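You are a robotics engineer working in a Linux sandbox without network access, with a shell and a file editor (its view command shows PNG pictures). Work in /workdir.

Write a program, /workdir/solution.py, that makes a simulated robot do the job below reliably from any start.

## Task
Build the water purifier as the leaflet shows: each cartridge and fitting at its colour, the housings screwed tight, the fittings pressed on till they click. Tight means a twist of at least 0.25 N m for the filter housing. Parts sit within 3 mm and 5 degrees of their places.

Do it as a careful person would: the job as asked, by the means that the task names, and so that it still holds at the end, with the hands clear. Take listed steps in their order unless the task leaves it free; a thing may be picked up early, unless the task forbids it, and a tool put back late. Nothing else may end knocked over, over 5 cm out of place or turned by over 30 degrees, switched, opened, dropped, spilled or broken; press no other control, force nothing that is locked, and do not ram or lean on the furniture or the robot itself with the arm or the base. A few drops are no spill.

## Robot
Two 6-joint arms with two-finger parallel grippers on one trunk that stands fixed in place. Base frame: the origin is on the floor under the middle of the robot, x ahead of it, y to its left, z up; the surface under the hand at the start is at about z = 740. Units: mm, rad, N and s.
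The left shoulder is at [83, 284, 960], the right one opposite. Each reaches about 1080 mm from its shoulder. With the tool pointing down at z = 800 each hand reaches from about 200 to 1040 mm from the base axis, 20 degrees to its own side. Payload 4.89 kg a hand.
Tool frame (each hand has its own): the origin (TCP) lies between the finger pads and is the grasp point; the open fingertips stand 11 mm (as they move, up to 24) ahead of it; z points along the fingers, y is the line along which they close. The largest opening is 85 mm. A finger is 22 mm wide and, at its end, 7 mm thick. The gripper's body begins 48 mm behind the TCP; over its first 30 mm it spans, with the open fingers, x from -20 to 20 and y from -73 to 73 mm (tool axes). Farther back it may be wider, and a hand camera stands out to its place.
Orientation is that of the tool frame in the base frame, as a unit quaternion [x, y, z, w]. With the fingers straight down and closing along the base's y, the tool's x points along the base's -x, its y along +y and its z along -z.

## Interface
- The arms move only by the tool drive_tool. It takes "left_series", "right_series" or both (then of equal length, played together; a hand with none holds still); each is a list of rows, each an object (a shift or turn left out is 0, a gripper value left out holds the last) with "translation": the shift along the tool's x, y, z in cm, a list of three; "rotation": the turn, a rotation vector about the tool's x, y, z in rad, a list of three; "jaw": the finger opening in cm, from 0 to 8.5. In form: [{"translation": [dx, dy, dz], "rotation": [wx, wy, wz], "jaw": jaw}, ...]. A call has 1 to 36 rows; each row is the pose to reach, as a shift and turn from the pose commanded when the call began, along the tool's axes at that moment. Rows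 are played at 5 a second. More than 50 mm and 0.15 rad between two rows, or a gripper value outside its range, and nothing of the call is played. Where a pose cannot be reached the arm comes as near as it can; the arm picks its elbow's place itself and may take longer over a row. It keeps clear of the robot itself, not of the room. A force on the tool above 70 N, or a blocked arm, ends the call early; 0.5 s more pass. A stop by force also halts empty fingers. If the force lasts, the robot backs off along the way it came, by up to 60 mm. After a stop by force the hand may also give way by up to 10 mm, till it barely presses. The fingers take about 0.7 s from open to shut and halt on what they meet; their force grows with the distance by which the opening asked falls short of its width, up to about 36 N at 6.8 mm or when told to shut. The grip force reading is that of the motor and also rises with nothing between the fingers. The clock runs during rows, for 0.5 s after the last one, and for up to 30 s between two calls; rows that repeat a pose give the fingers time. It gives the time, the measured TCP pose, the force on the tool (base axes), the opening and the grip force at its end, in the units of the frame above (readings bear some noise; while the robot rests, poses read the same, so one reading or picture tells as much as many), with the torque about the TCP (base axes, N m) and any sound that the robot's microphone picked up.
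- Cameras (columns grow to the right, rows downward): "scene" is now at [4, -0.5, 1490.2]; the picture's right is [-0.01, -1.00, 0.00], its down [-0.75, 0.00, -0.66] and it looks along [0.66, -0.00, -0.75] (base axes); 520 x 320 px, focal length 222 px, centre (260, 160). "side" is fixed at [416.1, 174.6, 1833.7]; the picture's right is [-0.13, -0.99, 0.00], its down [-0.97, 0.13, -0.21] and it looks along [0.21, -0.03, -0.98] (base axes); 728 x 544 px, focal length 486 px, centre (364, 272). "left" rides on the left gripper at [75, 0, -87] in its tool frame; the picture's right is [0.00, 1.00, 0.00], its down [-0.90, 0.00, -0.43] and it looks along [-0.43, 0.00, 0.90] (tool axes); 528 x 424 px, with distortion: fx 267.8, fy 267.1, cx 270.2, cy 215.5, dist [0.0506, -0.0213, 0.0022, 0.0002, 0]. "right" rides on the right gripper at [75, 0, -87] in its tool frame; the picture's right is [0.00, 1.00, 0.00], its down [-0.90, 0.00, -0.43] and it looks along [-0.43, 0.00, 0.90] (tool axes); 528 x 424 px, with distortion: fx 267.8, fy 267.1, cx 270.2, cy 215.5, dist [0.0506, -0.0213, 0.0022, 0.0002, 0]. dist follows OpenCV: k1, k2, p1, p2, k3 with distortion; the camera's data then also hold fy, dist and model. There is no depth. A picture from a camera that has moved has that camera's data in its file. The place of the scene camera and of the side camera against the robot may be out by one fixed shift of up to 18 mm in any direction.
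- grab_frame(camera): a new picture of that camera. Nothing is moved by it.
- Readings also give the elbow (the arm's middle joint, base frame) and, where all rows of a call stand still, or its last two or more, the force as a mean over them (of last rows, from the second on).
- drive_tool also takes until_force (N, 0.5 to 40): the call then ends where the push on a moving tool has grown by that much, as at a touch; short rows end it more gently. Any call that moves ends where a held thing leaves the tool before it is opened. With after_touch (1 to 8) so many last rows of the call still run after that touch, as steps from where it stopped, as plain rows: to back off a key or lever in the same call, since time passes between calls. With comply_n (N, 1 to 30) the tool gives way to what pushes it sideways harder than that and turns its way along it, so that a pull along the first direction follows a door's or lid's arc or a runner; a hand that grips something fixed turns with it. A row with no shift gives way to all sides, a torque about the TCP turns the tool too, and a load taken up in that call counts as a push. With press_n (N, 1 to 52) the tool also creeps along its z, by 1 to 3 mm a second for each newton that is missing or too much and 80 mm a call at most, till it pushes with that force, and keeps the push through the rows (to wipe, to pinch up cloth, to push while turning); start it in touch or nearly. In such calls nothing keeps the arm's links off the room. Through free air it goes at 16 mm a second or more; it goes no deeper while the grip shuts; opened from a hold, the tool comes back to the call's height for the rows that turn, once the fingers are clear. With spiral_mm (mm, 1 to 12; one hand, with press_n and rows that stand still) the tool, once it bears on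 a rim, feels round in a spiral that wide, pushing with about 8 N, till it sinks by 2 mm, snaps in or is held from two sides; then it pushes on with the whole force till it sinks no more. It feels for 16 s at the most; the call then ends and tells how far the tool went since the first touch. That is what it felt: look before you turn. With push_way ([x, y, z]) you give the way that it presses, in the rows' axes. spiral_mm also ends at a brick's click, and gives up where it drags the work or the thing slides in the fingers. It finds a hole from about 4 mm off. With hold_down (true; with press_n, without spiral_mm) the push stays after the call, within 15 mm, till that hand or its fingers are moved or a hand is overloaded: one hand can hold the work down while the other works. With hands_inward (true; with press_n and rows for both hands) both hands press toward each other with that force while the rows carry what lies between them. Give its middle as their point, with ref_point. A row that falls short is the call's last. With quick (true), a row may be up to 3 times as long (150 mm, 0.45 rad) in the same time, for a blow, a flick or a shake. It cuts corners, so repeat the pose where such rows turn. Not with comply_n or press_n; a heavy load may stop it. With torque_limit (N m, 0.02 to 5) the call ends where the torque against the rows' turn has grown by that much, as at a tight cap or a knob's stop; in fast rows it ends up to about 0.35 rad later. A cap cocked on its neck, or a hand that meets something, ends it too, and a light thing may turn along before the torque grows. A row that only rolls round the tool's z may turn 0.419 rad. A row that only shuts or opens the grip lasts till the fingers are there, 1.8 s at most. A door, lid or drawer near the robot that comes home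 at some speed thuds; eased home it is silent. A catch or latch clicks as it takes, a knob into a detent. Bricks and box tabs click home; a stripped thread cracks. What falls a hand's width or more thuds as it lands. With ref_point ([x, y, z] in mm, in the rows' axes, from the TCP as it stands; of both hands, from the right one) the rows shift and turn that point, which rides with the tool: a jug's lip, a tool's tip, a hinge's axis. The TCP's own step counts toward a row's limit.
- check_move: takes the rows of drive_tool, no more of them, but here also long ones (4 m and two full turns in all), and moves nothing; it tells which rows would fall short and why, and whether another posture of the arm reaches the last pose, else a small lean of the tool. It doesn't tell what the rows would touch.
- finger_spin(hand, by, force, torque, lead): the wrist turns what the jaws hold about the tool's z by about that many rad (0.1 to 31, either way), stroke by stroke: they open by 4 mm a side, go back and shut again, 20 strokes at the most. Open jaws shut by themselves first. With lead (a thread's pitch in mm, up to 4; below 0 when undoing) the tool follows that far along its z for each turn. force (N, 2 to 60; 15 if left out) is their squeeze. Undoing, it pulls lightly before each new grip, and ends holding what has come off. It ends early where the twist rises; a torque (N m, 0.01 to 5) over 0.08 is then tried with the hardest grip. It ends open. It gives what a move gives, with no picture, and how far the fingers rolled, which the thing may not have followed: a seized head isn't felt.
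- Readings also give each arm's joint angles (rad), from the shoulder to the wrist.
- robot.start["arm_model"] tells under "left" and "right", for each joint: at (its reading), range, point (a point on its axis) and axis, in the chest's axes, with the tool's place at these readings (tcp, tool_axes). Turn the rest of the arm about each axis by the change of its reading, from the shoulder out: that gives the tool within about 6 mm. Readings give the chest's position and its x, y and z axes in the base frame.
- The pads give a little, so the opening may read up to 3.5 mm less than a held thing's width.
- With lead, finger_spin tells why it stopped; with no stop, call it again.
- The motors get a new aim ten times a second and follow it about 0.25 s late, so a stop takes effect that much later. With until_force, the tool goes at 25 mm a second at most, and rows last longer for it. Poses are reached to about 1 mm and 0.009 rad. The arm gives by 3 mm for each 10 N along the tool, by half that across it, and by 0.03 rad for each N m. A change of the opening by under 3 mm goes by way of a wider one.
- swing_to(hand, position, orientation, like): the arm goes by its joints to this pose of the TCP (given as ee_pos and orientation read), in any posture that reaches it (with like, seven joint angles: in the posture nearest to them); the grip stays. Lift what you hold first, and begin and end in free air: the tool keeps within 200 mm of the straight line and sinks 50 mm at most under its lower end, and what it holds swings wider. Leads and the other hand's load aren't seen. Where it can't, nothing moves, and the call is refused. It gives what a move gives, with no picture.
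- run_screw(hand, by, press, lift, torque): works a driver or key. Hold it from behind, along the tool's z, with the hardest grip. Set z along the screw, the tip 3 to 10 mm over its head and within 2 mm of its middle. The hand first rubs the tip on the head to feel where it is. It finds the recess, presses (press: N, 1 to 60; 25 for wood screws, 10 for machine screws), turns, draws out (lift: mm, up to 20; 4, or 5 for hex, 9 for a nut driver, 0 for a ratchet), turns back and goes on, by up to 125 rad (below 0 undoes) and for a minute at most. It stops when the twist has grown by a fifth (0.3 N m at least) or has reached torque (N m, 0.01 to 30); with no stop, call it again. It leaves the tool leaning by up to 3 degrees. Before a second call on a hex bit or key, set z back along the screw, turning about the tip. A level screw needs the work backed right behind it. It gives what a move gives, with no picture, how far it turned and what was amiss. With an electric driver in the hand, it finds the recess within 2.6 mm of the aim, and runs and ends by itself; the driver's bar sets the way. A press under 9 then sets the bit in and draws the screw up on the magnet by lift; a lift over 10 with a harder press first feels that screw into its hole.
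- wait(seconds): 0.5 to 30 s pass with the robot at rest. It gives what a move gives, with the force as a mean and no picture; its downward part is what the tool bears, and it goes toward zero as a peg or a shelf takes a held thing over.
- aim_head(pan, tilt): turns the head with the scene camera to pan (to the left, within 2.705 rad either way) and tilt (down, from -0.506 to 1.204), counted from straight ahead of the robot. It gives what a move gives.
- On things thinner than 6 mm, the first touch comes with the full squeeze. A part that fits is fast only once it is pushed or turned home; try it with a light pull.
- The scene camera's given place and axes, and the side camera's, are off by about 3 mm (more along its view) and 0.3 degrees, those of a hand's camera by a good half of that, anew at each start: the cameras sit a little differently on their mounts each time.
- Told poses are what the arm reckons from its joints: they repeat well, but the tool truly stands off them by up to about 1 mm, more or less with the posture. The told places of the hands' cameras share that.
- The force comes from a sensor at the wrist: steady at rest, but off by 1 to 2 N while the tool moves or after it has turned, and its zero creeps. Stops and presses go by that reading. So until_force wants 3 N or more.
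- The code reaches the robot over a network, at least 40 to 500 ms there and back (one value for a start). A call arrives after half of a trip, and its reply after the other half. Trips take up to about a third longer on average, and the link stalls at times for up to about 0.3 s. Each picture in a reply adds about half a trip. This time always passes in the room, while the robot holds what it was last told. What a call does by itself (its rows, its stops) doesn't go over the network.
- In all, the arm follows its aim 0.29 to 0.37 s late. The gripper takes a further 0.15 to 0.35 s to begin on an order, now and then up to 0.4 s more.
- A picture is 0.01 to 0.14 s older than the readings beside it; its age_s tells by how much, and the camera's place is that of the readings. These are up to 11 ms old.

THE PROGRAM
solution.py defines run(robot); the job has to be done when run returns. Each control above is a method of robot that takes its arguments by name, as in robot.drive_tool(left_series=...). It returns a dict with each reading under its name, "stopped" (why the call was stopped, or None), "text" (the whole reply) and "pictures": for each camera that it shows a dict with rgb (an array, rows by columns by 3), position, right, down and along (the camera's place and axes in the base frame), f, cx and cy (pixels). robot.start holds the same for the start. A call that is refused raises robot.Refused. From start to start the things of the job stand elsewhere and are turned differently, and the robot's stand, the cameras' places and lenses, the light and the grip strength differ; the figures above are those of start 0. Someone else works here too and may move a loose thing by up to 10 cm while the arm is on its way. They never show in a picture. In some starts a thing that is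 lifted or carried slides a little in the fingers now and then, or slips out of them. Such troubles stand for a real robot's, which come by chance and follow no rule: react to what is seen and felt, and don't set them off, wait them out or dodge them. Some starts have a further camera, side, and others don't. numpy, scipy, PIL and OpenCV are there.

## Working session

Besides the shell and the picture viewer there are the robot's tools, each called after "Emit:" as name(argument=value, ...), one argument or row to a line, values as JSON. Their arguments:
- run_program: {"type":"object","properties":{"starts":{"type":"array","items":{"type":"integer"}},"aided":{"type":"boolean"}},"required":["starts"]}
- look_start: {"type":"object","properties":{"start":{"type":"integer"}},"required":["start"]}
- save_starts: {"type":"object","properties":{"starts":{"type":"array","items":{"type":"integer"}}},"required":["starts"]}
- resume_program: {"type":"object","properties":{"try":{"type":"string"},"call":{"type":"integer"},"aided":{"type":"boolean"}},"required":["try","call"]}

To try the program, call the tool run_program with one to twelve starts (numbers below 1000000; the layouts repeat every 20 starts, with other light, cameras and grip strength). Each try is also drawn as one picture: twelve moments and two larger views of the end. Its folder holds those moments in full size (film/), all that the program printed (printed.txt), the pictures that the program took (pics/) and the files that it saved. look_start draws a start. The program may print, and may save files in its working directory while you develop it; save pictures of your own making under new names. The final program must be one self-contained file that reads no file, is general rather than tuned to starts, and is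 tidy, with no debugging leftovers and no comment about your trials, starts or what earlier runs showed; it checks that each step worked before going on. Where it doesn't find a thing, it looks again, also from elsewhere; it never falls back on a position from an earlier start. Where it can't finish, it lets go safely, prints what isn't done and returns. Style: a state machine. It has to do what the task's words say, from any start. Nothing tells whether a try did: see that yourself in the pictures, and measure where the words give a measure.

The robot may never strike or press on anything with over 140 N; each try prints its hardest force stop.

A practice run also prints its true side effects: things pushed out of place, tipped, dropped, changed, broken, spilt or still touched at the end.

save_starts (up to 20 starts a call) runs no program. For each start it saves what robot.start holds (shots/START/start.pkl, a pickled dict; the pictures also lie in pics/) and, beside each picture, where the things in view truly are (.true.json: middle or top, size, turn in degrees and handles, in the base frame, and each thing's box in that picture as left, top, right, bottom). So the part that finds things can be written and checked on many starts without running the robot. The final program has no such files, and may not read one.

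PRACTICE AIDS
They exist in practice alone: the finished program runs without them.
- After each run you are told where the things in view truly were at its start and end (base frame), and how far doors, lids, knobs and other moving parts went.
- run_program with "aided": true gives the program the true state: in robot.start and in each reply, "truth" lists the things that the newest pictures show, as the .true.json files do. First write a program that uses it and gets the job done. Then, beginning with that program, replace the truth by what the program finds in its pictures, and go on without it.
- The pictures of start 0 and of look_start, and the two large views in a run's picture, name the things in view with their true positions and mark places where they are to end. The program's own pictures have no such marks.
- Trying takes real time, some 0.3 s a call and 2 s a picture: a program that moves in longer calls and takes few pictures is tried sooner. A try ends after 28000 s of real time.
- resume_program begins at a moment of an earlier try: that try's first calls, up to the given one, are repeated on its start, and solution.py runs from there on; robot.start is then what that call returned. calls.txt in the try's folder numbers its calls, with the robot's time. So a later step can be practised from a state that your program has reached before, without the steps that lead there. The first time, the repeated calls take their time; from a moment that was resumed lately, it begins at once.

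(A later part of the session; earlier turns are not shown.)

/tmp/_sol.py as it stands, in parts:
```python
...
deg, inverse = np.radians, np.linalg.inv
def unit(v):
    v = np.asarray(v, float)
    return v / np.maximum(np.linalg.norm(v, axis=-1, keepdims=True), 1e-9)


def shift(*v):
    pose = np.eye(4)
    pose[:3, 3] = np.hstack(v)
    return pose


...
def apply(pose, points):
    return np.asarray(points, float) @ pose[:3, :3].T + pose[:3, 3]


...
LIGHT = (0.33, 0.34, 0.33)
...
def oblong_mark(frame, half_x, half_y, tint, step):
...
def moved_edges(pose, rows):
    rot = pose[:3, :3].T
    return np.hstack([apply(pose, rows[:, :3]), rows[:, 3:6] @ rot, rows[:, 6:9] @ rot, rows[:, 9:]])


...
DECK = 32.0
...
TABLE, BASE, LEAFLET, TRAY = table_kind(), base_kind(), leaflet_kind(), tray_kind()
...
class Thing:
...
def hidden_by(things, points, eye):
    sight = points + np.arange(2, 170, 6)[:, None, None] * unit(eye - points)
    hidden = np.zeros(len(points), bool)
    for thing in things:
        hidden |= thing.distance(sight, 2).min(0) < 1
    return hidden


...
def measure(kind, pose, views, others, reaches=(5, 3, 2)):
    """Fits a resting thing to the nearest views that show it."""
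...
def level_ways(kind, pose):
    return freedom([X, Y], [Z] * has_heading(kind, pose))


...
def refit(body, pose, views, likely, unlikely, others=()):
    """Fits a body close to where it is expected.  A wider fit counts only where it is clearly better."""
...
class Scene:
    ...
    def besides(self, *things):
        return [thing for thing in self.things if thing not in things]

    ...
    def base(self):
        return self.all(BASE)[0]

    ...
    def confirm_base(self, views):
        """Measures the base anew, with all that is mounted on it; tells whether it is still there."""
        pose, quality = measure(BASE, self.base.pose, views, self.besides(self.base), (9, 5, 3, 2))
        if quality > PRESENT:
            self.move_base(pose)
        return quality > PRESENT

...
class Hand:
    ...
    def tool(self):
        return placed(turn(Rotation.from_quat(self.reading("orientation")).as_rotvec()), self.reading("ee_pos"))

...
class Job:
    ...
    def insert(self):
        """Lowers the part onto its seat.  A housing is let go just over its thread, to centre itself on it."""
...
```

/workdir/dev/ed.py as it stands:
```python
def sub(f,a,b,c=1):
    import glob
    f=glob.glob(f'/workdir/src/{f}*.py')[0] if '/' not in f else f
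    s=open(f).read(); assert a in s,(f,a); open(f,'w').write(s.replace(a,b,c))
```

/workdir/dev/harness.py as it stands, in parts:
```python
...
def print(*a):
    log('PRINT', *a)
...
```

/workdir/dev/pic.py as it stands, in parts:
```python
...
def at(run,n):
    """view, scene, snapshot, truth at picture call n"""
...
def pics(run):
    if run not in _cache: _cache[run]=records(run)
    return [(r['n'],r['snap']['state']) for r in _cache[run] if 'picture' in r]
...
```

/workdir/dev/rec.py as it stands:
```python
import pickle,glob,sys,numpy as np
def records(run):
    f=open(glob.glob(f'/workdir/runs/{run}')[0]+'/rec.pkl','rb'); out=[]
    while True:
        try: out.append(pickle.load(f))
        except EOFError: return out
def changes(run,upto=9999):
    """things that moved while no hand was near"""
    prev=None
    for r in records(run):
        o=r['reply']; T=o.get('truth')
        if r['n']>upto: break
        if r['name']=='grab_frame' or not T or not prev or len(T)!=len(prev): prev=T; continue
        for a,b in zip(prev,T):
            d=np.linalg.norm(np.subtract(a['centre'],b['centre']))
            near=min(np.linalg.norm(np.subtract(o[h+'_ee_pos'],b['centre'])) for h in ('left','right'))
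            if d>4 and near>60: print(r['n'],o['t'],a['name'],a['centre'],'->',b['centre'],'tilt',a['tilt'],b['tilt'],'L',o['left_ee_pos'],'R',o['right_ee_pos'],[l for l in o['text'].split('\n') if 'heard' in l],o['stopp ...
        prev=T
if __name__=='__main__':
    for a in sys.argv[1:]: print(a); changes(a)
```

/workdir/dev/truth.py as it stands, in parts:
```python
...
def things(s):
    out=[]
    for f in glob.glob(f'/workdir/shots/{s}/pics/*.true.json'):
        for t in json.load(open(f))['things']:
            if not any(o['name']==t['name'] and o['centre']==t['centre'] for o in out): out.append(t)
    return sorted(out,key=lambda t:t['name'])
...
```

View /workdir/pics/a.png

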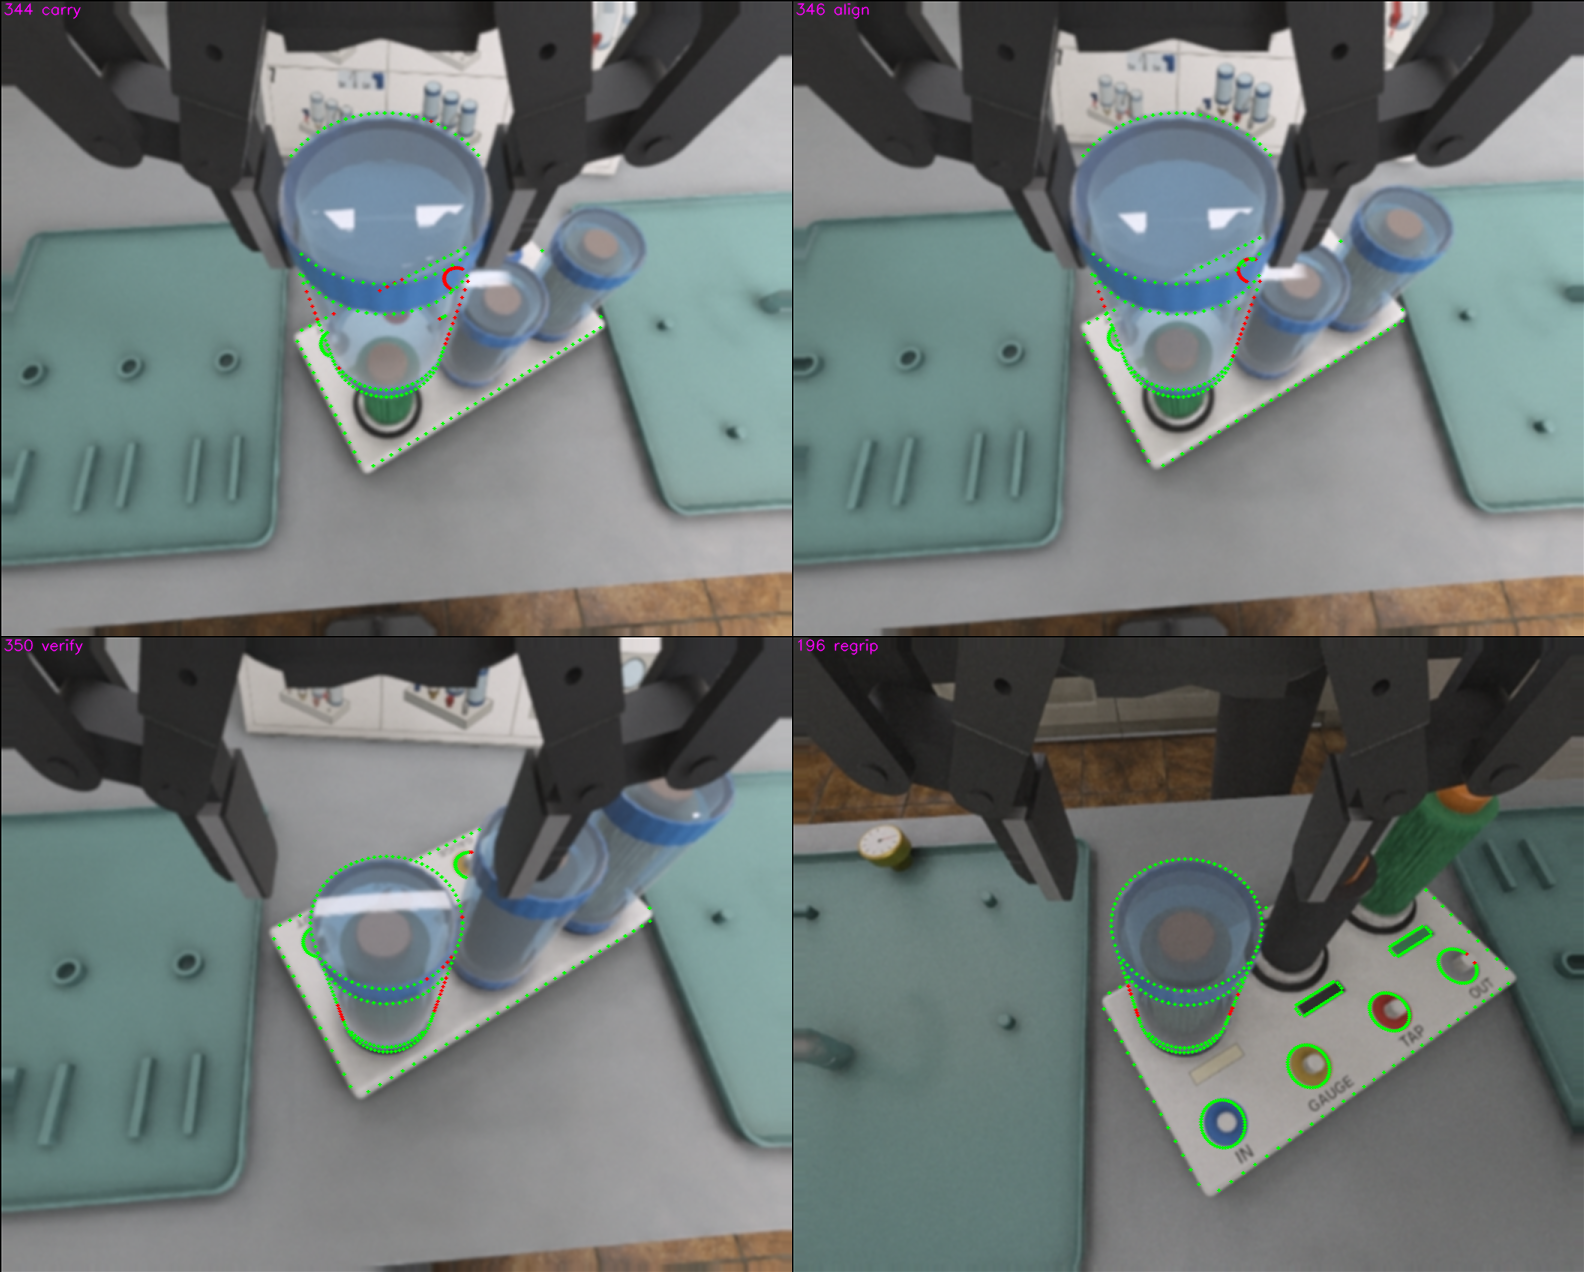

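```bash
cd /workdir && cat > dev/t9.py <<'E'
import sys; sys.path.insert(0,'/workdir/dev')
from pic import *
# base fit error over all recorded single views
for run in sys.argv[1:]:
    E={'left':[],'right':[]}; t0=time.time(); k=0
    for n,st in pics(run):
        if st not in ('carry','align','verify','regrip') or n>360: continue
        v,S,sn,T=at(run,n); b=[t for t in T if 'base' in t['name']]
        if not b or np.linalg.norm(v.tool[:2,3]-b[0]['centre'][:2])>150: continue
        ok=S.confirm_base([v]); k+=1
        E[v.hand].append((n,*(S.base.middle-b[0]['centre'])[:2],ok))
    for h,e in E.items():
        if not e: continue
        e=np.array(e); m=np.median(e[:,1:3],0); d=np.linalg.norm(e[:,1:3]-m,axis=1)
        print(run,h,len(e),'median',m,'spread',np.percentile(d,[50,90,100]),'worst',e[np.argsort(-d)[:3],0],'lost',e[e[:,3]==0,0],f'{(time.time()-t0)/k:.2f}s')
E
export OMP_NUM_THREADS=1; python dev/t9.py 015_start27 015_start26 015_start34 015_start22
cat > /tmp/ed4.py <<'E'
import sys; sys.path.insert(0,'/workdir/dev')
from ed import sub
sub('10','''def disc_mark(''','''class Brink(Mark):
    """The edges of a top, where the wall below them is out of sight and cannot be taken for them."""

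    def edges(self, eye):
        return self.rows[(unit(eye - self.rows[:, :3]) * self.rows[:, 6:9]).sum(1) < 0.02]


def disc_mark(''')
sub('15','marks.append(oblong_mark(shift(0, 0, DECK - 1.1), 127.7, 67.7, LIGHT, 8))','marks.append(Brink(oblong_mark(shift(0, 0, DECK - 1.1), 127.7, 67.7, LIGHT, 5).rows, Z))')
sub('30','''    sight = points + np.arange(2, 170, 6)[:, None, None] * unit(eye - points)
''','''    sight = points + np.arange(2, 260, 6)[:, None, None] * unit(eye - points)
''')
sub('35','''def sits_at(''','''class Assembly:
    """The base and all that is mounted on it, to be fitted as one body."""
    middle = BASE.body.middle

    def __init__(self, pose, things):
        self.things = [Thing(thing.kind, inverse(pose) @ thing.pose) for thing in things]

    def edges(self, eye):
        seen = []
        for thing in self.things:
            rows = moved_edges(thing.pose, thing.kind.body.edges(apply(inverse(thing.pose), eye)))
            seen.append(rows[~hidden_by([other for other in self.things[1:] if other is not thing], rows[:, :3], eye)])
        return np.vstack(seen)


def sits_at(''')
sub('35','''    def move_base(self, pose):
        move = pose @ inverse(self.base.pose)
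        for thing in self.things:
            if thing.mounted or thing.kind is BASE:
                thing.pose = move @ thing.pose
''','''    @property
    def built(self):
        return [self.base] + [thing for thing in self.things if thing.mounted]

    def move_base(self, pose):
        move = pose @ inverse(self.base.pose)
        for thing in self.built:
            thing.pose = move @ thing.pose
''')
sub('35','''        pose, quality = measure(BASE, self.base.pose, views, self.besides(self.base), (9, 5, 3, 2))
''','''        pose = self.base.pose
        pose, quality = refit(Assembly(pose, self.built), pose, views, level_ways(BASE, pose), (), self.besides(*self.built))
''')
sub('70','for thing in self.scene.things if thing.mounted or thing.kind is BASE)','for thing in self.scene.built)')
E
python /tmp/ed4.py; echo; python dev/t9.py 015_start27 015_start26 015_start34 015_start22
```

```text
015_start27 left 17 median [-1.37 -1.16] spread [0.84 2.63 3.2 ] worst [350. 344. 346.] lost [] 0.17s
015_start27 right 24 median [ 0.07 -0.76] spread [0.59 1.3  1.99] worst [196. 169. 167.] lost [] 0.17s
015_start26 left 6 median [-0.42 -0.21] spread [0.32 0.68 0.71] worst [152. 137. 141.] lost [] 0.17s
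015_start26 right 21 median [ 0.86 -0.4 ] spread [0.47 0.78 1.68] worst [102. 108. 104.] lost [] 0.17s
015_start34 left 15 median [0.44 0.63] spread [0.51 0.6  0.63] worst [ 23.  55. 132.] lost [] 0.16s
015_start34 right 9 median [0.82 0.83] spread [0.32 0.56 0.73] worst [72. 76. 70.] lost [] 0.17s
015_start22 right 21 median [-0.85 -0.25] spread [0.35 0.61 0.82] worst [55. 59. 53.] lost [] 0.16s

015_start27 left 17 median [-1.22 -1.15] spread [0.51 0.71 0.75] worst [350. 344. 247.] lost [] 0.59s
015_start27 right 24 median [ 0.17 -0.56] spread [0.54 0.87 1.44] worst [196. 173.  25.] lost [] 0.59s
015_start26 left 6 median [-0.24 -0.39] spread [0.26 0.54 0.58] worst [152. 137. 141.] lost [] 0.37s
015_start26 right 21 median [ 0.89 -0.41] spread [0.5  0.89 1.47] worst [102. 108.  55.] lost [] 0.37s
015_start34 left 15 median [0.44 0.66] spread [0.37 0.64 0.74] worst [ 23. 134.  29.] lost [] 0.51s
015_start34 right 9 median [0.85 0.81] spread [0.35 0.51 0.64] worst [72. 76. 70.] lost [] 0.51s
015_start22 right 21 median [-0.86 -0.26] spread [0.27 0.52 0.79] worst [55. 59. 44.] lost [] 0.54s
```

```bash
cd /workdir && ls . src dev && wc -l src/*.py && cat mk.sh && cat src/00_head.py src/10_shapes.py src/12_colours.py
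```

```text
.:
dev
mk.sh
pics
runs
shots
solution.py
src
start0

dev:
brief.sh
cal0.pkl
cal0_left.pkl
cal0_right.pkl
data.py
e1.py
ed.py
fitbase.py
fitbase2.py
fitfinger.py
fitparts.py
geo.py
harness.py
lib.py
models0.py
p1.py
pic.py
plans.sh
rec.py
scene21.pkl
scene22.pkl
scene23.pkl
scene24.pkl
scene25.pkl
scene26.pkl
scene27.pkl
scene28.pkl
scene29.pkl
scene30.pkl
scene31.pkl
scene32.pkl
scene33.pkl
scene34.pkl
scene35.pkl
scene36.pkl
scene37.pkl
scene38.pkl
scene39.pkl
scene40.pkl
t1.py
t2.py
t3.py
t4.py
t5.py
t6.py
t7.py
t8.py
t9.py
top.py
tr.py
truth.py
x1.py
x2.py
x3.py
x3a.py
x3b.py
x3c.py
x4.py
x5.py
xlib.py
xlib2.py

src:
00_head.py
10_shapes.py
12_colours.py
15_parts.py
20_grip.py
22_arm.py
30_view.py
35_find.py
40_hand.py
50_plan.py
70_job.py
   81 src/00_head.py
  166 src/10_shapes.py
   45 src/12_colours.py
  202 src/15_parts.py
   42 src/20_grip.py
   85 src/22_arm.py
  201 src/30_view.py
  295 src/35_find.py
  118 src/40_hand.py
  232 src/50_plan.py
  424 src/70_job.py
 1891 total
#!/bin/bash
# mk.sh [final] | mk.sh dev RESUME ONLY
cd /workdir
cat src/[0-9]*.py > solution.py
if [ "$1" != final ]; then echo -e "\nRESUME = ${2:-None}\nONLY = ${3:-None}" >> solution.py; cat dev/harness.py >> solution.py; [ -n "$4" ] && cat $4 >> solution.py; fi
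python -m pyflakes solution.py 2>/dev/null | head; wc -l solution.py
"""Builds the water purifier: rings, cartridges, bungs, housings, then the four fittings.

Every part is found in the hand cameras by its colour and measured by fitting its outline.
Grasps are chosen against a model of the arm and of all that stands on the table.  A state
machine (class Job) takes one part after another through find, grasp, carry, mount and verify.
Units are mm, rad, N and s; a pose is a 4 x 4 matrix in the base frame.
"""
import copy
import enum
import functools
import itertools
from dataclasses import dataclass, replace

import cv2
import numpy as np
from scipy.spatial.transform import Rotation

# ------------------------------------------------------------------ geometry

X, Y, Z = np.eye(3)
deg, inverse = np.radians, np.linalg.inv


def unit(v):
    v = np.asarray(v, float)
    return v / np.maximum(np.linalg.norm(v, axis=-1, keepdims=True), 1e-9)


def shift(*v):
    pose = np.eye(4)
    pose[:3, 3] = np.hstack(v)
    return pose


def turn(rotvec):
    pose = np.eye(4)
    pose[:3, :3] = cv2.Rodrigues(np.asarray(rotvec, float))[0]
    return pose


def apply(pose, points):
    return np.asarray(points, float) @ pose[:3, :3].T + pose[:3, 3]


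def placed(pose, position):
    out = pose.copy()
    out[:3, 3] = position
    return out


def apart(a, b):
    return np.linalg.norm(a[:3, 3] - b[:3, 3])


def rotvec_of(pose):
    return Rotation.from_matrix(pose[:3, :3]).as_rotvec()


def wrap(angle):
    return (angle + np.pi) % (2 * np.pi) - np.pi


def heading(v):
    return np.arctan2(v[1], v[0])


def angle_between(a, b):
    return np.arccos(np.clip(unit(a) @ unit(b), -1, 1))


def circle(count):
    a = np.arange(count) * 2 * np.pi / count
    return np.stack([np.cos(a), np.sin(a), 0 * a], 1)


def spaced(a, b, step):
    """Evenly spread points between a and b, the ends left out."""
    a, b = np.asarray(a, float), np.asarray(b, float)
    count = max(1, int(np.linalg.norm(b - a) / step))
    return a + np.multiply.outer((np.arange(count) + 0.5) / count, b - a)


# ------------------------------------------------------------------ shapes
# A shape gives its distance from points, the convex pieces that it covers in a picture, and the
# edges that an eye sees.  An edge row holds a point, its tangent, the way out of the shape and a
# tint: the mix of red, green and blue that is larger inside than outside (all zero: any change).

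ANY = (0, 0, 0)
LIGHT = (0.33, 0.34, 0.33)
DARK = (-0.2, -0.6, -0.2)
ORANGE = (1, 0, -1)
RED = (1, -1, 0)
GREEN = (-0.4, 1.6, -1.2)
BLUE = (-0.3, -1.2, 1.5)
YELLOW = (0.9, 0.5, -1.4)
CREAM = (1.6, 0.2, -1.8)
TEAL = (-1.6, 1, 0.4)


def edge_rows(points, tangents, outward, tint):
    return np.hstack(np.broadcast_arrays(points, tangents, outward, np.asarray(tint, float)))


def outside_distance(excess):
    return np.linalg.norm(np.maximum(excess, 0), axis=-1) + np.minimum(excess.max(-1), 0)


class Turned:
    """A solid of revolution; its profile of (radius, height) runs up the outside."""

    def __init__(self, profile, tint, frame=np.eye(4), hollow=False):
        self.profile, self.tint, self.frame = np.array(profile, float), tint, frame
        self.radius = self.profile[:, 0].max()
        self.bore = self.profile[:, 0].min() if hollow else -self.radius
        self.low, self.high = self.profile[:, 1].min(), self.profile[:, 1].max()
        first, last = (profile[-1], profile[0]) if hollow else ((0, self.low), (0, self.high))
        runs = unit(np.diff([first, *profile, last], axis=0))
        self.normals = np.stack([runs[:, 1], -runs[:, 0]], 1)
        self.pieces = [apply(frame, np.vstack([r * circle(20) + z * Z for r, z in profile]))]

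    def distance(self, points):
        p = apply(inverse(self.frame), points)
        across = abs(np.hypot(p[..., 0], p[..., 1]) - (self.radius + self.bore) / 2)
        along = abs(p[..., 2] - (self.low + self.high) / 2)
        return outside_distance(np.stack([across - (self.radius - self.bore) / 2,
                                          along - (self.high - self.low) / 2], -1))

    def edges(self, eye):
        eye = apply(inverse(self.frame), eye)
        rows = []
        for i, (r, z) in enumerate(self.profile):
            out = circle(int(np.clip(4 * r, 24, 72)))
            points = r * out + z * Z
            below, above = (n[0] * out + n[1] * Z for n in self.normals[i:i + 2])
            rim = (below * (eye - points)).sum(1) * (above * (eye - points)).sum(1) < 0
            rows.append(edge_rows(points, np.cross(Z, out), below + above, self.tint)[rim])
        for (r, z0), (r1, z1) in zip(self.profile, self.profile[1:]):
            if r == r1 and z1 - z0 > 4 and np.hypot(*eye[:2]) > r:
                for side in (-1, 1):
                    a = heading(eye) + side * np.arccos(r / np.hypot(*eye[:2]))
                    out = np.array([np.cos(a), np.sin(a), 0])
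                    line = spaced(r * out + z0 * Z, r * out + z1 * Z, max(2, (z1 - z0) / 20))
                    rows.append(edge_rows(line, Z, out, self.tint))
        return moved_edges(self.frame, np.vstack(rows))


class Tube:
    """A bent pipe along a line of closely spaced points."""
    tint = ANY

    def __init__(self, line, radius):
        self.line, self.radius = line, radius
        self.tangents = unit(np.gradient(line, axis=0))
        ball = radius * unit([p for p in itertools.product((-1, 0, 1), repeat=3) if any(p)])
        self.pieces = [np.vstack([a + ball, b + ball]) for a, b in zip(line[::3], line[3::3])]

    def distance(self, points):
        squares = (points ** 2).sum(-1)[..., None] - 2 * points @ self.line.T + (self.line ** 2).sum(1)
        return np.sqrt(np.maximum(squares.min(-1), 0)) - self.radius

    def edges(self, eye):
        out = unit(np.cross(self.tangents, eye - self.line))
        return np.vstack([edge_rows(self.line + s * self.radius * out, self.tangents, s * out, ANY)
                          for s in (-1, 1)])


class Block:
    tint = None

    def __init__(self, low, high, frame=np.eye(4)):
        self.frame = frame @ shift(np.add(low, high) / 2)
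        self.half = np.subtract(high, low) / 2
        self.pieces = [apply(frame, list(itertools.product(*zip(low, high))))]

    def distance(self, points):
        return outside_distance(abs(apply(inverse(self.frame), points)) - self.half)


class Mark:
    """Edges that are drawn on a surface, seen from the side that the surface faces."""

    def __init__(self, rows, facing):
        self.rows, self.facing = rows, facing

    def edges(self, eye):
        return self.rows[(unit(eye - self.rows[:, :3]) * self.facing).sum(1) > 0.1]


class Brink(Mark):
    """The edges of a top, where the wall below them is out of sight and cannot be taken for them."""

    def edges(self, eye):
        return self.rows[(unit(eye - self.rows[:, :3]) * self.rows[:, 6:9]).sum(1) < 0.02]


def disc_mark(centre, radius, tint, facing=Z):
    out = circle(int(np.clip(4 * radius, 24, 60)))
    return Mark(edge_rows(centre + radius * out, np.cross(Z, out), out, tint), facing)


def band_mark(radius, height, outward, tint):
    out = circle(72)
    return Mark(edge_rows(radius * out + height * Z, np.cross(Z, out), outward, tint), out)


def oblong_mark(frame, half_x, half_y, tint, step):
    rows = []
    for out, along, reach, length in ((X, Y, half_x, half_y), (Y, X, half_y, half_x)):
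        for s in (-1, 1):
            end = (length - step / 2) * along
            rows.append(edge_rows(s * reach * out + spaced(-end, end, step), along, s * out, tint))
    return Mark(moved_edges(frame, np.vstack(rows)), frame[:3, 2])


def moved_edges(pose, rows):
    rot = pose[:3, :3].T
    return np.hstack([apply(pose, rows[:, :3]), rows[:, 3:6] @ rot, rows[:, 6:9] @ rot, rows[:, 9:]])


class Body:
    """A rigid thing made of solids and marks; its origin is in the middle of its foot."""

    def __init__(self, solids, marks=()):
        self.solids, self.marks = list(solids), list(marks)
        self.tinted = [solid for solid in solids if solid.tint is not None]
        self.pieces = [piece for solid in solids for piece in solid.pieces]
        self.points = np.vstack(self.pieces)
        self.middle = (self.points.min(0) + self.points.max(0)) / 2
        self.half = self.points.max(0) - self.middle
        self.extent = np.linalg.norm(self.points - self.middle, axis=1).max()
        self.height = self.points[:, 2].max()

    def distance(self, points):
        return np.min([solid.distance(points) for solid in self.solids], axis=0)

    def edges(self, eye):
        """The edges that the body itself neither hides nor backs with the same colour."""
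        groups = [shape.edges(eye) for shape in self.tinted + self.marks]
        rows = np.vstack(groups)
        outline = np.arange(len(rows)) < sum(map(len, groups[:len(self.tinted)]))
        steps = np.geomspace(1.5, 1.5 * self.extent, 14)[:, None, None] * unit(eye - rows[:, :3])
        seen = self.distance(rows[:, :3] + steps).min(0) > -1.1
        for solid in self.tinted:
            backed = solid.distance(rows[:, :3] - steps).min(0) < -1.6
            seen &= ~(outline & backed & (rows[:, 9:] == solid.tint).all(1))
        return rows[seen]



# ------------------------------------------------------------------ colours
# A colour tells for each pixel of a view, from 0 to 1, how much the pixel looks like it.

def ramp(value, zero, one):
    return np.clip((value - zero) / (one - zero), 0, 1)


def hue_colour(hue, spread, pale, full):
    """Hue and spread are in degrees; pale and full are the saturations that give 0 and 1."""
    def colour(view):
        off = abs((view.hue - hue + 180) % 360 - 180)
        return ramp(off, spread + 8, spread) * ramp(view.saturation, pale, full)
    return colour


def black(view):
    return ramp(view.light, 0.7, 0.45) * ramp(view.saturation, 0.24, 0.12)


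def relief(view):
    """By what share each pixel's red, green and blue exceed those of its surroundings."""
    around = cv2.medianBlur(np.clip(view.rgb * 128, 0, 255).astype(np.uint8), 45) / np.float32(128)
    return (view.rgb - around) / around.mean(-1, keepdims=True).clip(0.3)


def bright(view):
    return ramp(relief(view).min(-1), 0.1, 0.3)


def chrome(view):
    """Thin mirroring metal has no colour of its own, but differs from what lies around it."""
    return ramp(contrast(relief(view), np.zeros(3, np.float32)), 0.06, 0.2)


orange = hue_colour(-50, 12, 0.15, 0.4)
red = hue_colour(-6, 14, 0.12, 0.3)
gold = hue_colour(-85, 18, 0.08, 0.25)
cream = hue_colour(-78, 16, 0.05, 0.1)
green = hue_colour(-148, 10, 0.12, 0.3)
teal = hue_colour(-173, 12, 0.06, 0.12)
blue = hue_colour(132, 20, 0.15, 0.35)
pale_blue = hue_colour(138, 24, 0.05, 0.11)
brown = hue_colour(-52, 20, 0.1, 0.18)
```

```bash
cd /workdir && cat src/15_parts.py src/20_grip.py src/22_arm.py
```

```text
# ------------------------------------------------------------------ the kit

DECK = 32.0
BOSS_TOP = DECK + 12
BOSS_X = (-84.5, 0.0, 84.5)
BOSS_Y = 30.2
PEG_X = (-98.7, -34.25, 34.25, 98.7)
PEG_Y = -40.2
TABLE_HALF_WIDTH = 700.0
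TRAY_HALF = np.array([158.0, 142.0])
TRAY_FLOOR = 4.0
TRAY_RIM = 14.0
RAIL_TOP = 12.7
CARD = turn(deg(30) * Y)


@dataclass(frozen=True)
class Grip:
    """Where the fingers may take a part: round a point, with their tips `beyond` mm past it.
    The less sure a grip is, the higher is its cost."""
    point: tuple
    width: float
    beyond: float
    headings: tuple = tuple(range(0, 360, 15))
    cost: float = 0.0


@dataclass(eq=False)
class Kind:
    """A sort of thing.  Its spots (colour, points, weight) are what a search looks for; its rests
    are the turns, in degrees, that take it from upright into each pose in which it can lie;
    its heading is within `sweep` degrees of straight ahead.  A round thing's outline shows no
    heading; a keyed part is mounted at the base's heading."""
    name: str
    body: Body
    spots: list = ()
    rests: tuple = ()
    grips: tuple = ()
    round: bool = True
    keyed: bool = False
    sweep: float = 180

    def resting(self):
        for rotvec in (0 * Y, *self.rests):
            pose = turn(deg(rotvec))
            middle = apply(pose, self.body.middle) * rotvec.any()
            yield shift(-middle[:2], -apply(pose, self.body.points)[:, 2].min()) @ pose


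def hoops(radius, *heights, count=6):
    return np.vstack([radius * circle(count) + height * Z for height in heights])


def table_kind():
    """The origin is in the middle of the top's front edge; the floor shows before it and on its right."""
    def border(out):
        corner = np.array([-out, -TABLE_HALF_WIDTH - out, 0])
        return np.vstack([spaced(corner, corner + 1100 * Y, 70), spaced(corner, corner + 400 * X, 40)])

    outline = oblong_mark(shift(1000, 0, 0), 1000, TABLE_HALF_WIDTH, (-1, 0, 1.3), 15)
    near = (outline.rows[:, 0] < 400) & (outline.rows[:, 1] < 400)
    top = Block((0, -TABLE_HALF_WIDTH, -30), (900, TABLE_HALF_WIDTH, 0))
    spots = [(brown, border(8), 1), (brown, border(-8), -1)]
    return Kind("table", Body([top], [Mark(outline.rows[near], Z)]), spots, round=False, sweep=15)


def base_kind():
    on_white = (-0.7, 0, -0.3)
    solids = [Block((-127, -67, 0), (127, 67, DECK - 1))]
    for x, tint in zip(BOSS_X, ((0, 0.3, -1), DARK, on_white)):
        at = shift(x, BOSS_Y, 0)
        solids.append(Turned([(23, DECK), (23, BOSS_TOP)], None, at))
        solids.append(Turned([(5.7, BOSS_TOP), (5.7, DECK + 26), (4.7, DECK + 27)], tint, at))
    solids += [Turned([(5, DECK), (5, DECK + 14)], None, shift(x, PEG_Y, 0)) for x in PEG_X]
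    tints = ((-0.8, -0.3, 0.3), (0, -0.2, -0.8), (0, -0.5, -0.5), DARK)
    marks = [disc_mark(np.array([x, PEG_Y, DECK]), 13, tint) for x, tint in zip(PEG_X, tints)]
    marks += [oblong_mark(shift(x, -9, DECK), 18, 4.3, tint, 2) for x, tint in zip(BOSS_X[1:], (DARK, on_white))]
    marks.append(Brink(oblong_mark(shift(0, 0, DECK - 1.1), 127.7, 67.7, LIGHT, 5).rows, Z))
    spots = [(colour, hoops(9, DECK, count=4) + (x, PEG_Y, 0), 0.25) for x, colour in zip(PEG_X, (blue, gold, red))]
    spots.append((green, spaced((70, -9, DECK), (100, -9, DECK), 10), 0.25))
    return Kind("base", Body(solids, marks), spots, round=False)


def leaflet_kind():
    solids = [Block((-2, -212, 0), (8, 212, 306), CARD), Block((0, -212, 0), (190, 212, 8))]
    outline = oblong_mark(CARD @ shift(0, 0, 155.5) @ turn(-np.pi / 2 * Y), 148.5, 210, ANY, 8)
    icons = ((orange, [(77, 180)]), (red, [(-166, 180), (-148, 44), (-147, 138)]), (blue, [(76, 95), (-93, 44)]),
             (pale_blue, [(-100, 72), (-134, 72), (-168, 72)]))
    spots = [(colour, apply(CARD, [(0, *place) for place in places]), 0.25) for colour, places in icons]
    return Kind("leaflet", Body(solids, [outline]), spots, round=False, sweep=45)


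def tray_kind():
    (a, b), solids = TRAY_HALF, []
    for side in (np.eye(4), turn(np.pi * Z)):
        solids += [Block((a - 5, -b, 0), (a, b, TRAY_RIM), side), Block((-a, b - 5, 0), (a, b, TRAY_RIM), side)]
    inner, outer = (oblong_mark(shift(0, 0, TRAY_RIM), a + d, b + d, ANY, 55).rows[:, :3] for d in (-8, 10))
    outline = oblong_mark(shift(0, 0, TRAY_RIM - 1), a, b, TEAL, 8)
    return Kind("tray", Body(solids, [outline]), [(teal, inner, 1), (teal, outer, -1)], round=False, sweep=90)


def ring_kind():
    body = Body([Turned([(24.7, 0), (28.7, 0), (29.75, 1.8), (28.7, 3.6), (24.7, 3.6), (23.7, 1.8)], DARK, hollow=True)])
    spots = [(black, hoops(26.7, 2, count=16), 1.3), (black, hoops(13, 2), -0.7), (black, hoops(38, 2), -0.6)]
    return Kind("sealing ring", body, spots, grips=(Grip((0, 0, 1.8), 59, 3.3),))


def cartridge_kind(name, tint, colour):
    body = Body([Turned([(19.65, 0), (19.65, 90.6)], tint)], [disc_mark(90.6 * Z, 6.5, DARK)])
    spots = [(colour, hoops(16, 6, 32, 58, 86), 1), (colour, hoops(32, 102), -0.5)]
    return Kind(f"{name} cartridge", body, spots, (90 * Y,), (Grip((0, 0, 74), 39, 13),))


def bung_kind():
    body = Body([Turned([(4.5, 0), (5.4, 1), (5.4, 10.3)], ORANGE),
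                 Turned([(11.75, 10.3), (11.75, 19.9), (11.3, 20.4)], ORANGE)])
    spots = [(orange, np.vstack([hoops(9, 12, 19), hoops(3, 2, count=3)]), 1), (orange, hoops(22, 18), -0.8)]
    grips = tuple(Grip((0, 0, z), 23.5, 3.5, cost=cost) for z, cost in ((15.5, 0), (17.7, 1.2), (10.8, 1.2)))
    return Kind("top bung", body, spots, (90 * Y, 180 * Y), grips)


def housing_kind():
    bands = [band_mark(28.9, 14, Z, BLUE), band_mark(28.9, 95.5, -Z, BLUE), band_mark(28.9, 112.4, Z, BLUE)]
    body = Body([Turned([(28.9, 0), (28.9, 112.9), (26.6, 115.2)], BLUE)], bands)
    spots = [(pale_blue, hoops(25, 5, 40, 75, 110), 1), (pale_blue, hoops(42, 128), -0.5)]
    return Kind("filter housing", body, spots, (90 * Y,), (Grip((0, 0, 101), 58, 14),))


def knob_kind():
    body = Body([Turned([(9, 0), (9, 13.5)], RED), Turned([(13.6, 13.5), (13.6, 25.5), (11.5, 27.6)], RED)],
                [disc_mark(0 * Z, 5.5, DARK, -Z)])
    spots = [(red, np.vstack([hoops(11, 15, 26), hoops(6, 2, count=4)]), 1)]
    return Kind("tap knob", body, spots, (85 * Y, 180 * Y), (Grip((0, 0, 17), 27.5, 4),))


def gauge_kind():
    body = Body([Turned([(8.7, 0), (8.7, 16.8)], YELLOW), Turned([(17.15, 16.8), (17.15, 29.7)], YELLOW)],
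                [disc_mark(29.7 * Z, 15.05, (-0.3, 0, 1)), disc_mark(0 * Z, 5.5, DARK, -Z)])
    spots = [(gold, np.vstack([hoops(15.5, 18, 27, count=8), hoops(6, 2, count=4)]), 1),
             (bright, hoops(9, 30), 0.4), (gold, hoops(30, 27), -0.6), (bright, hoops(26, 30), -0.4)]
    return Kind("pressure gauge", body, spots, (65 * Y, 180 * Y), (Grip((0, 0, 19.5), 34, 4),), keyed=True)


def elbow_kind():
    nozzle = shift(0, 0, 23.9) @ turn(-np.pi / 2 * Y)
    body = Body([Turned([(9.25, 0), (9.25, 30.3), (6.75, 32.8)], BLUE),
                 Turned([(6.83, 0), (6.83, 20.1)], BLUE, nozzle), Turned([(5.5, 20.1), (5.5, 23.2)], None, nozzle)])
    spots = [(blue, np.vstack([hoops(6, 3, 28, count=4), apply(nozzle, hoops(3, 17, count=4))]), 1)]
    grips = (Grip((-7, 0, 19), 32.4, 4, (90, 270)), Grip((0, 0, 19), 18.5, 4, (0, 180)))
    return Kind("inlet elbow", body, spots, (90 * X, -90 * X, -50 * Y, 180 * Y), grips, round=False, keyed=True)


def spout_kind():
    a = np.linspace(0, np.pi, 34)
    arc = np.stack([0 * a, 30 * np.cos(a) - 30, 97.2 + 30 * np.sin(a)], 1)
    line = np.vstack([spaced(37.4 * Z, arc[0], 3), arc, spaced(arc[-1], arc[-1] - 12 * Z, 3)])
    body = Body([Turned([(9.5, 0), (9.5, 33.4), (5.5, 37.4)], ANY), Tube(line, 3.9)])
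    beside = np.vstack([line[19::8] + side * X for side in (-14, 14)])
    spots = [(chrome, np.vstack([line[::3], 10 * Z, 25 * Z]), 1), (chrome, beside, -0.8)]
    grips = (Grip((0, -7, 104), 7.9, 18, (90, 270)), Grip((0, 0, 25), 19, 3, (0, 90, 180, 270)))
    return Kind("spout", body, spots, (90 * Y, -90 * Y), grips, round=False, keyed=True)


TABLE, BASE, LEAFLET, TRAY = table_kind(), base_kind(), leaflet_kind(), tray_kind()
RING, BUNG, HOUSING = ring_kind(), bung_kind(), housing_kind()
CARTRIDGES = (cartridge_kind("sediment", CREAM, cream), cartridge_kind("carbon", DARK, black),
              cartridge_kind("membrane", GREEN, green))
ELBOW, GAUGE, KNOB, SPOUT = FITTINGS = elbow_kind(), gauge_kind(), knob_kind(), spout_kind()
KIT = {HOUSING: 3, **dict.fromkeys(CARTRIDGES, 1), KNOB: 1, BUNG: 3, GAUGE: 1, ELBOW: 1, RING: 3, SPOUT: 1}


@dataclass(eq=False)
class Thing:
    kind: Kind
    pose: np.ndarray
    mounted: bool = False

    @property
    def middle(self):
        return apply(self.pose, self.kind.body.middle)

    @property
    def top(self):
        return (self.kind.body.points @ self.pose[2, :3]).max() + self.pose[2, 3]

    @property
    def upright(self):
        return self.pose[2, 2] > 0.95

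    def pieces(self):
        return [apply(self.pose, piece) for piece in self.kind.body.pieces]

    def distance(self, points, limit):
        """The distance of points from the thing, as far as it is under the limit."""
        body, local = self.kind.body, apply(inverse(self.pose), points)
        near = (abs(local - body.middle) < body.half + np.expand_dims(limit, -1)).all(-1)
        distances = np.zeros(near.shape) + limit
        if near.any():
            distances[near] = np.minimum(distances[near], body.distance(local[near]))
        return distances

# ------------------------------------------------------------------ the gripper and the arm

CAMERA_MOUNT = np.array([[0, -0.9026, -0.4304, 75], [1, 0, 0, 0], [0, -0.4304, 0.9026, -87.3], [0, 0, 0, 1]])
FINGERS_DOWN = turn(np.pi * Y)
WIDEST = 85.0


def tip_ahead(opening):
    """How far the fingertips stand ahead of the TCP; they move on an arc."""
    return np.sqrt(57.5 ** 2 - (opening / 2 - 5.7) ** 2) - 33


def finger_pieces(opening):
    """The fingers, their links and the palm as convex pieces in the tool frame."""
    gap, tip = opening / 2, tip_ahead(opening)
    knee = (62 + 0.11 * opening, -57 - 0.26 * opening)
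    outlines = [
        (11, [(gap, tip), (gap + 7, tip), (gap + 13, tip - 12), (gap + 14, tip - 40), (gap, tip - 40)]),
        (14, [(gap + 1, tip - 38), (gap + 15, tip - 38), (gap + 30, tip - 47), (knee[0] + 3, knee[1]),
              (knee[0] - 10, knee[1] - 6), (gap + 1, tip - 48)]),
        (20, [(gap + 2, tip - 41), (gap + 13, tip - 41), (gap + 14, tip - 48), (22, -92), (7, -88)]),
        (14, [(0, -50), (16, -50), (28, -60), (0, -60)]),
        (30, [(0, -67), (30, -67), (38, -95), (0, -95)])]
    return [np.array([(x, side * y, z) for x in (-half, half) for y, z in outline], float)
            for half, outline in outlines for side in (-1, 1)]


def pads_body():
    """The outlines of the wide open fingertips as the hand's own camera sees them."""
    gap, tip = 42.6, tip_ahead(85.2)
    lines = (((11, gap + 1.5, tip - 3.7), (11, gap + 6, tip - 3.7), Z),
             ((-6, gap, tip - 0.5), (8, gap, tip - 0.5), -Y),
             ((-10.7, gap, tip - 7), (-10.7, gap, tip - 33), -Y),
             ((11, gap + 6.6, tip - 1.5), (11, gap + 6.6, tip - 7), Y))
    rows = [edge_rows(spaced(a, b, 0.7) * side, unit(np.subtract(b, a)) * side, out * side, DARK)
            for a, b, out in lines for side in ((1, -1, 1), (1, 1, 1))]
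    return Body([Block((-1, -1, -1), (1, 1, 1))], [Mark(np.vstack(rows), unit(X - Z))])


PADS = pads_body()



def hand_balls(opening):
    """Balls (x, y, z, radius) in the tool frame that together hold the gripper and its camera."""
    gap, tip = opening / 2, tip_ahead(opening)
    knuckle, knee = (0, gap + 17, tip - 53, 14), (0, 51 + 0.11 * opening, -60 - 0.26 * opening, 14)
    finger = np.array([
        *[(x, gap + 3.5, tip - 3.5, 3.5) for x in (-7.5, 0, 7.5)],
        *[(x, gap + r, tip - z, r) for x in (-4.5, 4.5) for z, r in ((12, 6.5), (22, 7), (33, 7))],
        *[(x, gap + 8, tip - 49, 9) for x in (-11, 11)],
        *np.linspace(knuckle, knee, 3), (0, 14, -68, 19), (0, 40, -90, 22), (-40, 8, -105, 20)])
    body = [(0, 0, z, 44) for z in (-105, -140, -175, -210)] + [(80, 0, -104, 30), (52, 0, -125, 20)]
    return np.vstack([finger, finger * (1, -1, 1, 1), body])


def carried(poses, balls):
    """The balls as they stand at each of the poses."""
    points = balls[:, :3] @ poses[..., :3, :3].swapaxes(-1, -2) + poses[..., None, :3, 3]
    return np.concatenate([points, np.broadcast_to(balls[:, 3:], points[..., :1].shape)], -1)


class Arm:
    """The geometry of one arm with its elbow up.  Its methods take arrays of tool poses."""
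    TOOL, LINK, OFFSET = 242.0, 100.0, 134.0
    FOLDED, STRETCHED = 190.0, 812.0
    ROLL = 2.95

    def __init__(self, root):
        self.root, self.side = root, np.sign(root[1])

    def wrist(self, positions, axes):
        """The wrist's last pivot, the way of the link before it, and the normal of the arm's plane."""
        pivot = positions - self.TOOL * axes
        x, y = np.moveaxis(pivot - self.root, -1, 0)[:2]
        pan = np.arctan2(y, x) + self.side * np.arcsin(self.OFFSET / np.hypot(x, y).clip(self.OFFSET))
        normal = np.stack([-np.sin(pan), np.cos(pan), 0 * pan], -1)
        return pivot, unit(np.cross(axes, normal)), normal

    def roll(self, tools):
        """The angle of the last joint; it falls as the tool turns about its z."""
        link = self.wrist(tools[..., :3, 3], tools[..., :3, 2])[1]
        return np.arctan2(-(link * tools[..., :3, 1]).sum(-1), -(link * tools[..., :3, 0]).sum(-1))

    def rolled(self, positions, axes, rolls):
        """The tool poses with these positions, z axes and angles of the last joint."""
        link = self.wrist(positions, axes)[1]
        x = np.sin(rolls)[..., None] * np.cross(axes, link) - np.cos(rolls)[..., None] * link
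        tools = np.zeros(x.shape[:-1] + (4, 4))
        tools[..., :3, :] = np.stack(np.broadcast_arrays(x, np.cross(axes, x), axes, positions), -1)
        tools[..., 3, 3] = 1
        return tools

    def strain(self, tools):
        """A cost that grows near the arm's limits and is endless beyond them."""
        pivot, link, normal = self.wrist(tools[..., :3, 3], tools[..., :3, 2])
        span = np.linalg.norm(np.cross(pivot - self.LINK * link - self.root, normal), axis=-1)
        roll, sideways = abs(self.roll(tools)), abs((tools[..., :3, 2] * normal).sum(-1))
        shares = np.array([ramp(span, 740, self.STRETCHED), ramp(span, 300, self.FOLDED),
                           ramp(roll, 2.6, self.ROLL), ramp(sideways, 0.6, 0.88)])
        return np.where(shares.max(0) < 1, (shares ** 2).sum(0), np.inf)

    def wrist_balls(self, tools):
        pivot, link, normal = self.wrist(tools[..., :3, 3], tools[..., :3, 2])
        points = np.stack([pivot] + [pivot - self.LINK * link + self.side * d * normal for d in (0, 70, 140)], -2)
        return np.concatenate([points, np.full(points[..., :1].shape, 58)], -1)

    def balls(self, tools, of_hand):
        return np.concatenate([carried(tools, of_hand), self.wrist_balls(tools)], -2)

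    def within_reach(self, tool):
        """The nearest pose that the arm reaches on the level line from its root."""
        way = unit((tool[:3, 3] - self.root) * (1, 1, 0))
        tools = np.array([shift(d * way) @ tool for d in sorted(range(-250, 120, 5), key=abs)])
        return tools[np.isfinite(self.strain(tools)).argmax()]

    def line(self, start, end, step, twist):
        """Poses on the straight way to the end, at most a step and a twist apart, with an even roll."""
        def spread(count):
            return self.rolled(np.linspace(start[:3, 3], end[:3, 3], count + 1),
                               unit(np.linspace(start[:3, 2], end[:3, 2], count + 1)),
                               np.linspace(self.roll(start), self.roll(end), count + 1))

        trial = Rotation.from_matrix(spread(16)[:, :3, :3])
        turning = 16 * (trial[1:] * trial[:-1].inv()).magnitude().max()
        return list(spread(int(max(apart(start, end) / step, turning / twist)) + 1)[1:])
```

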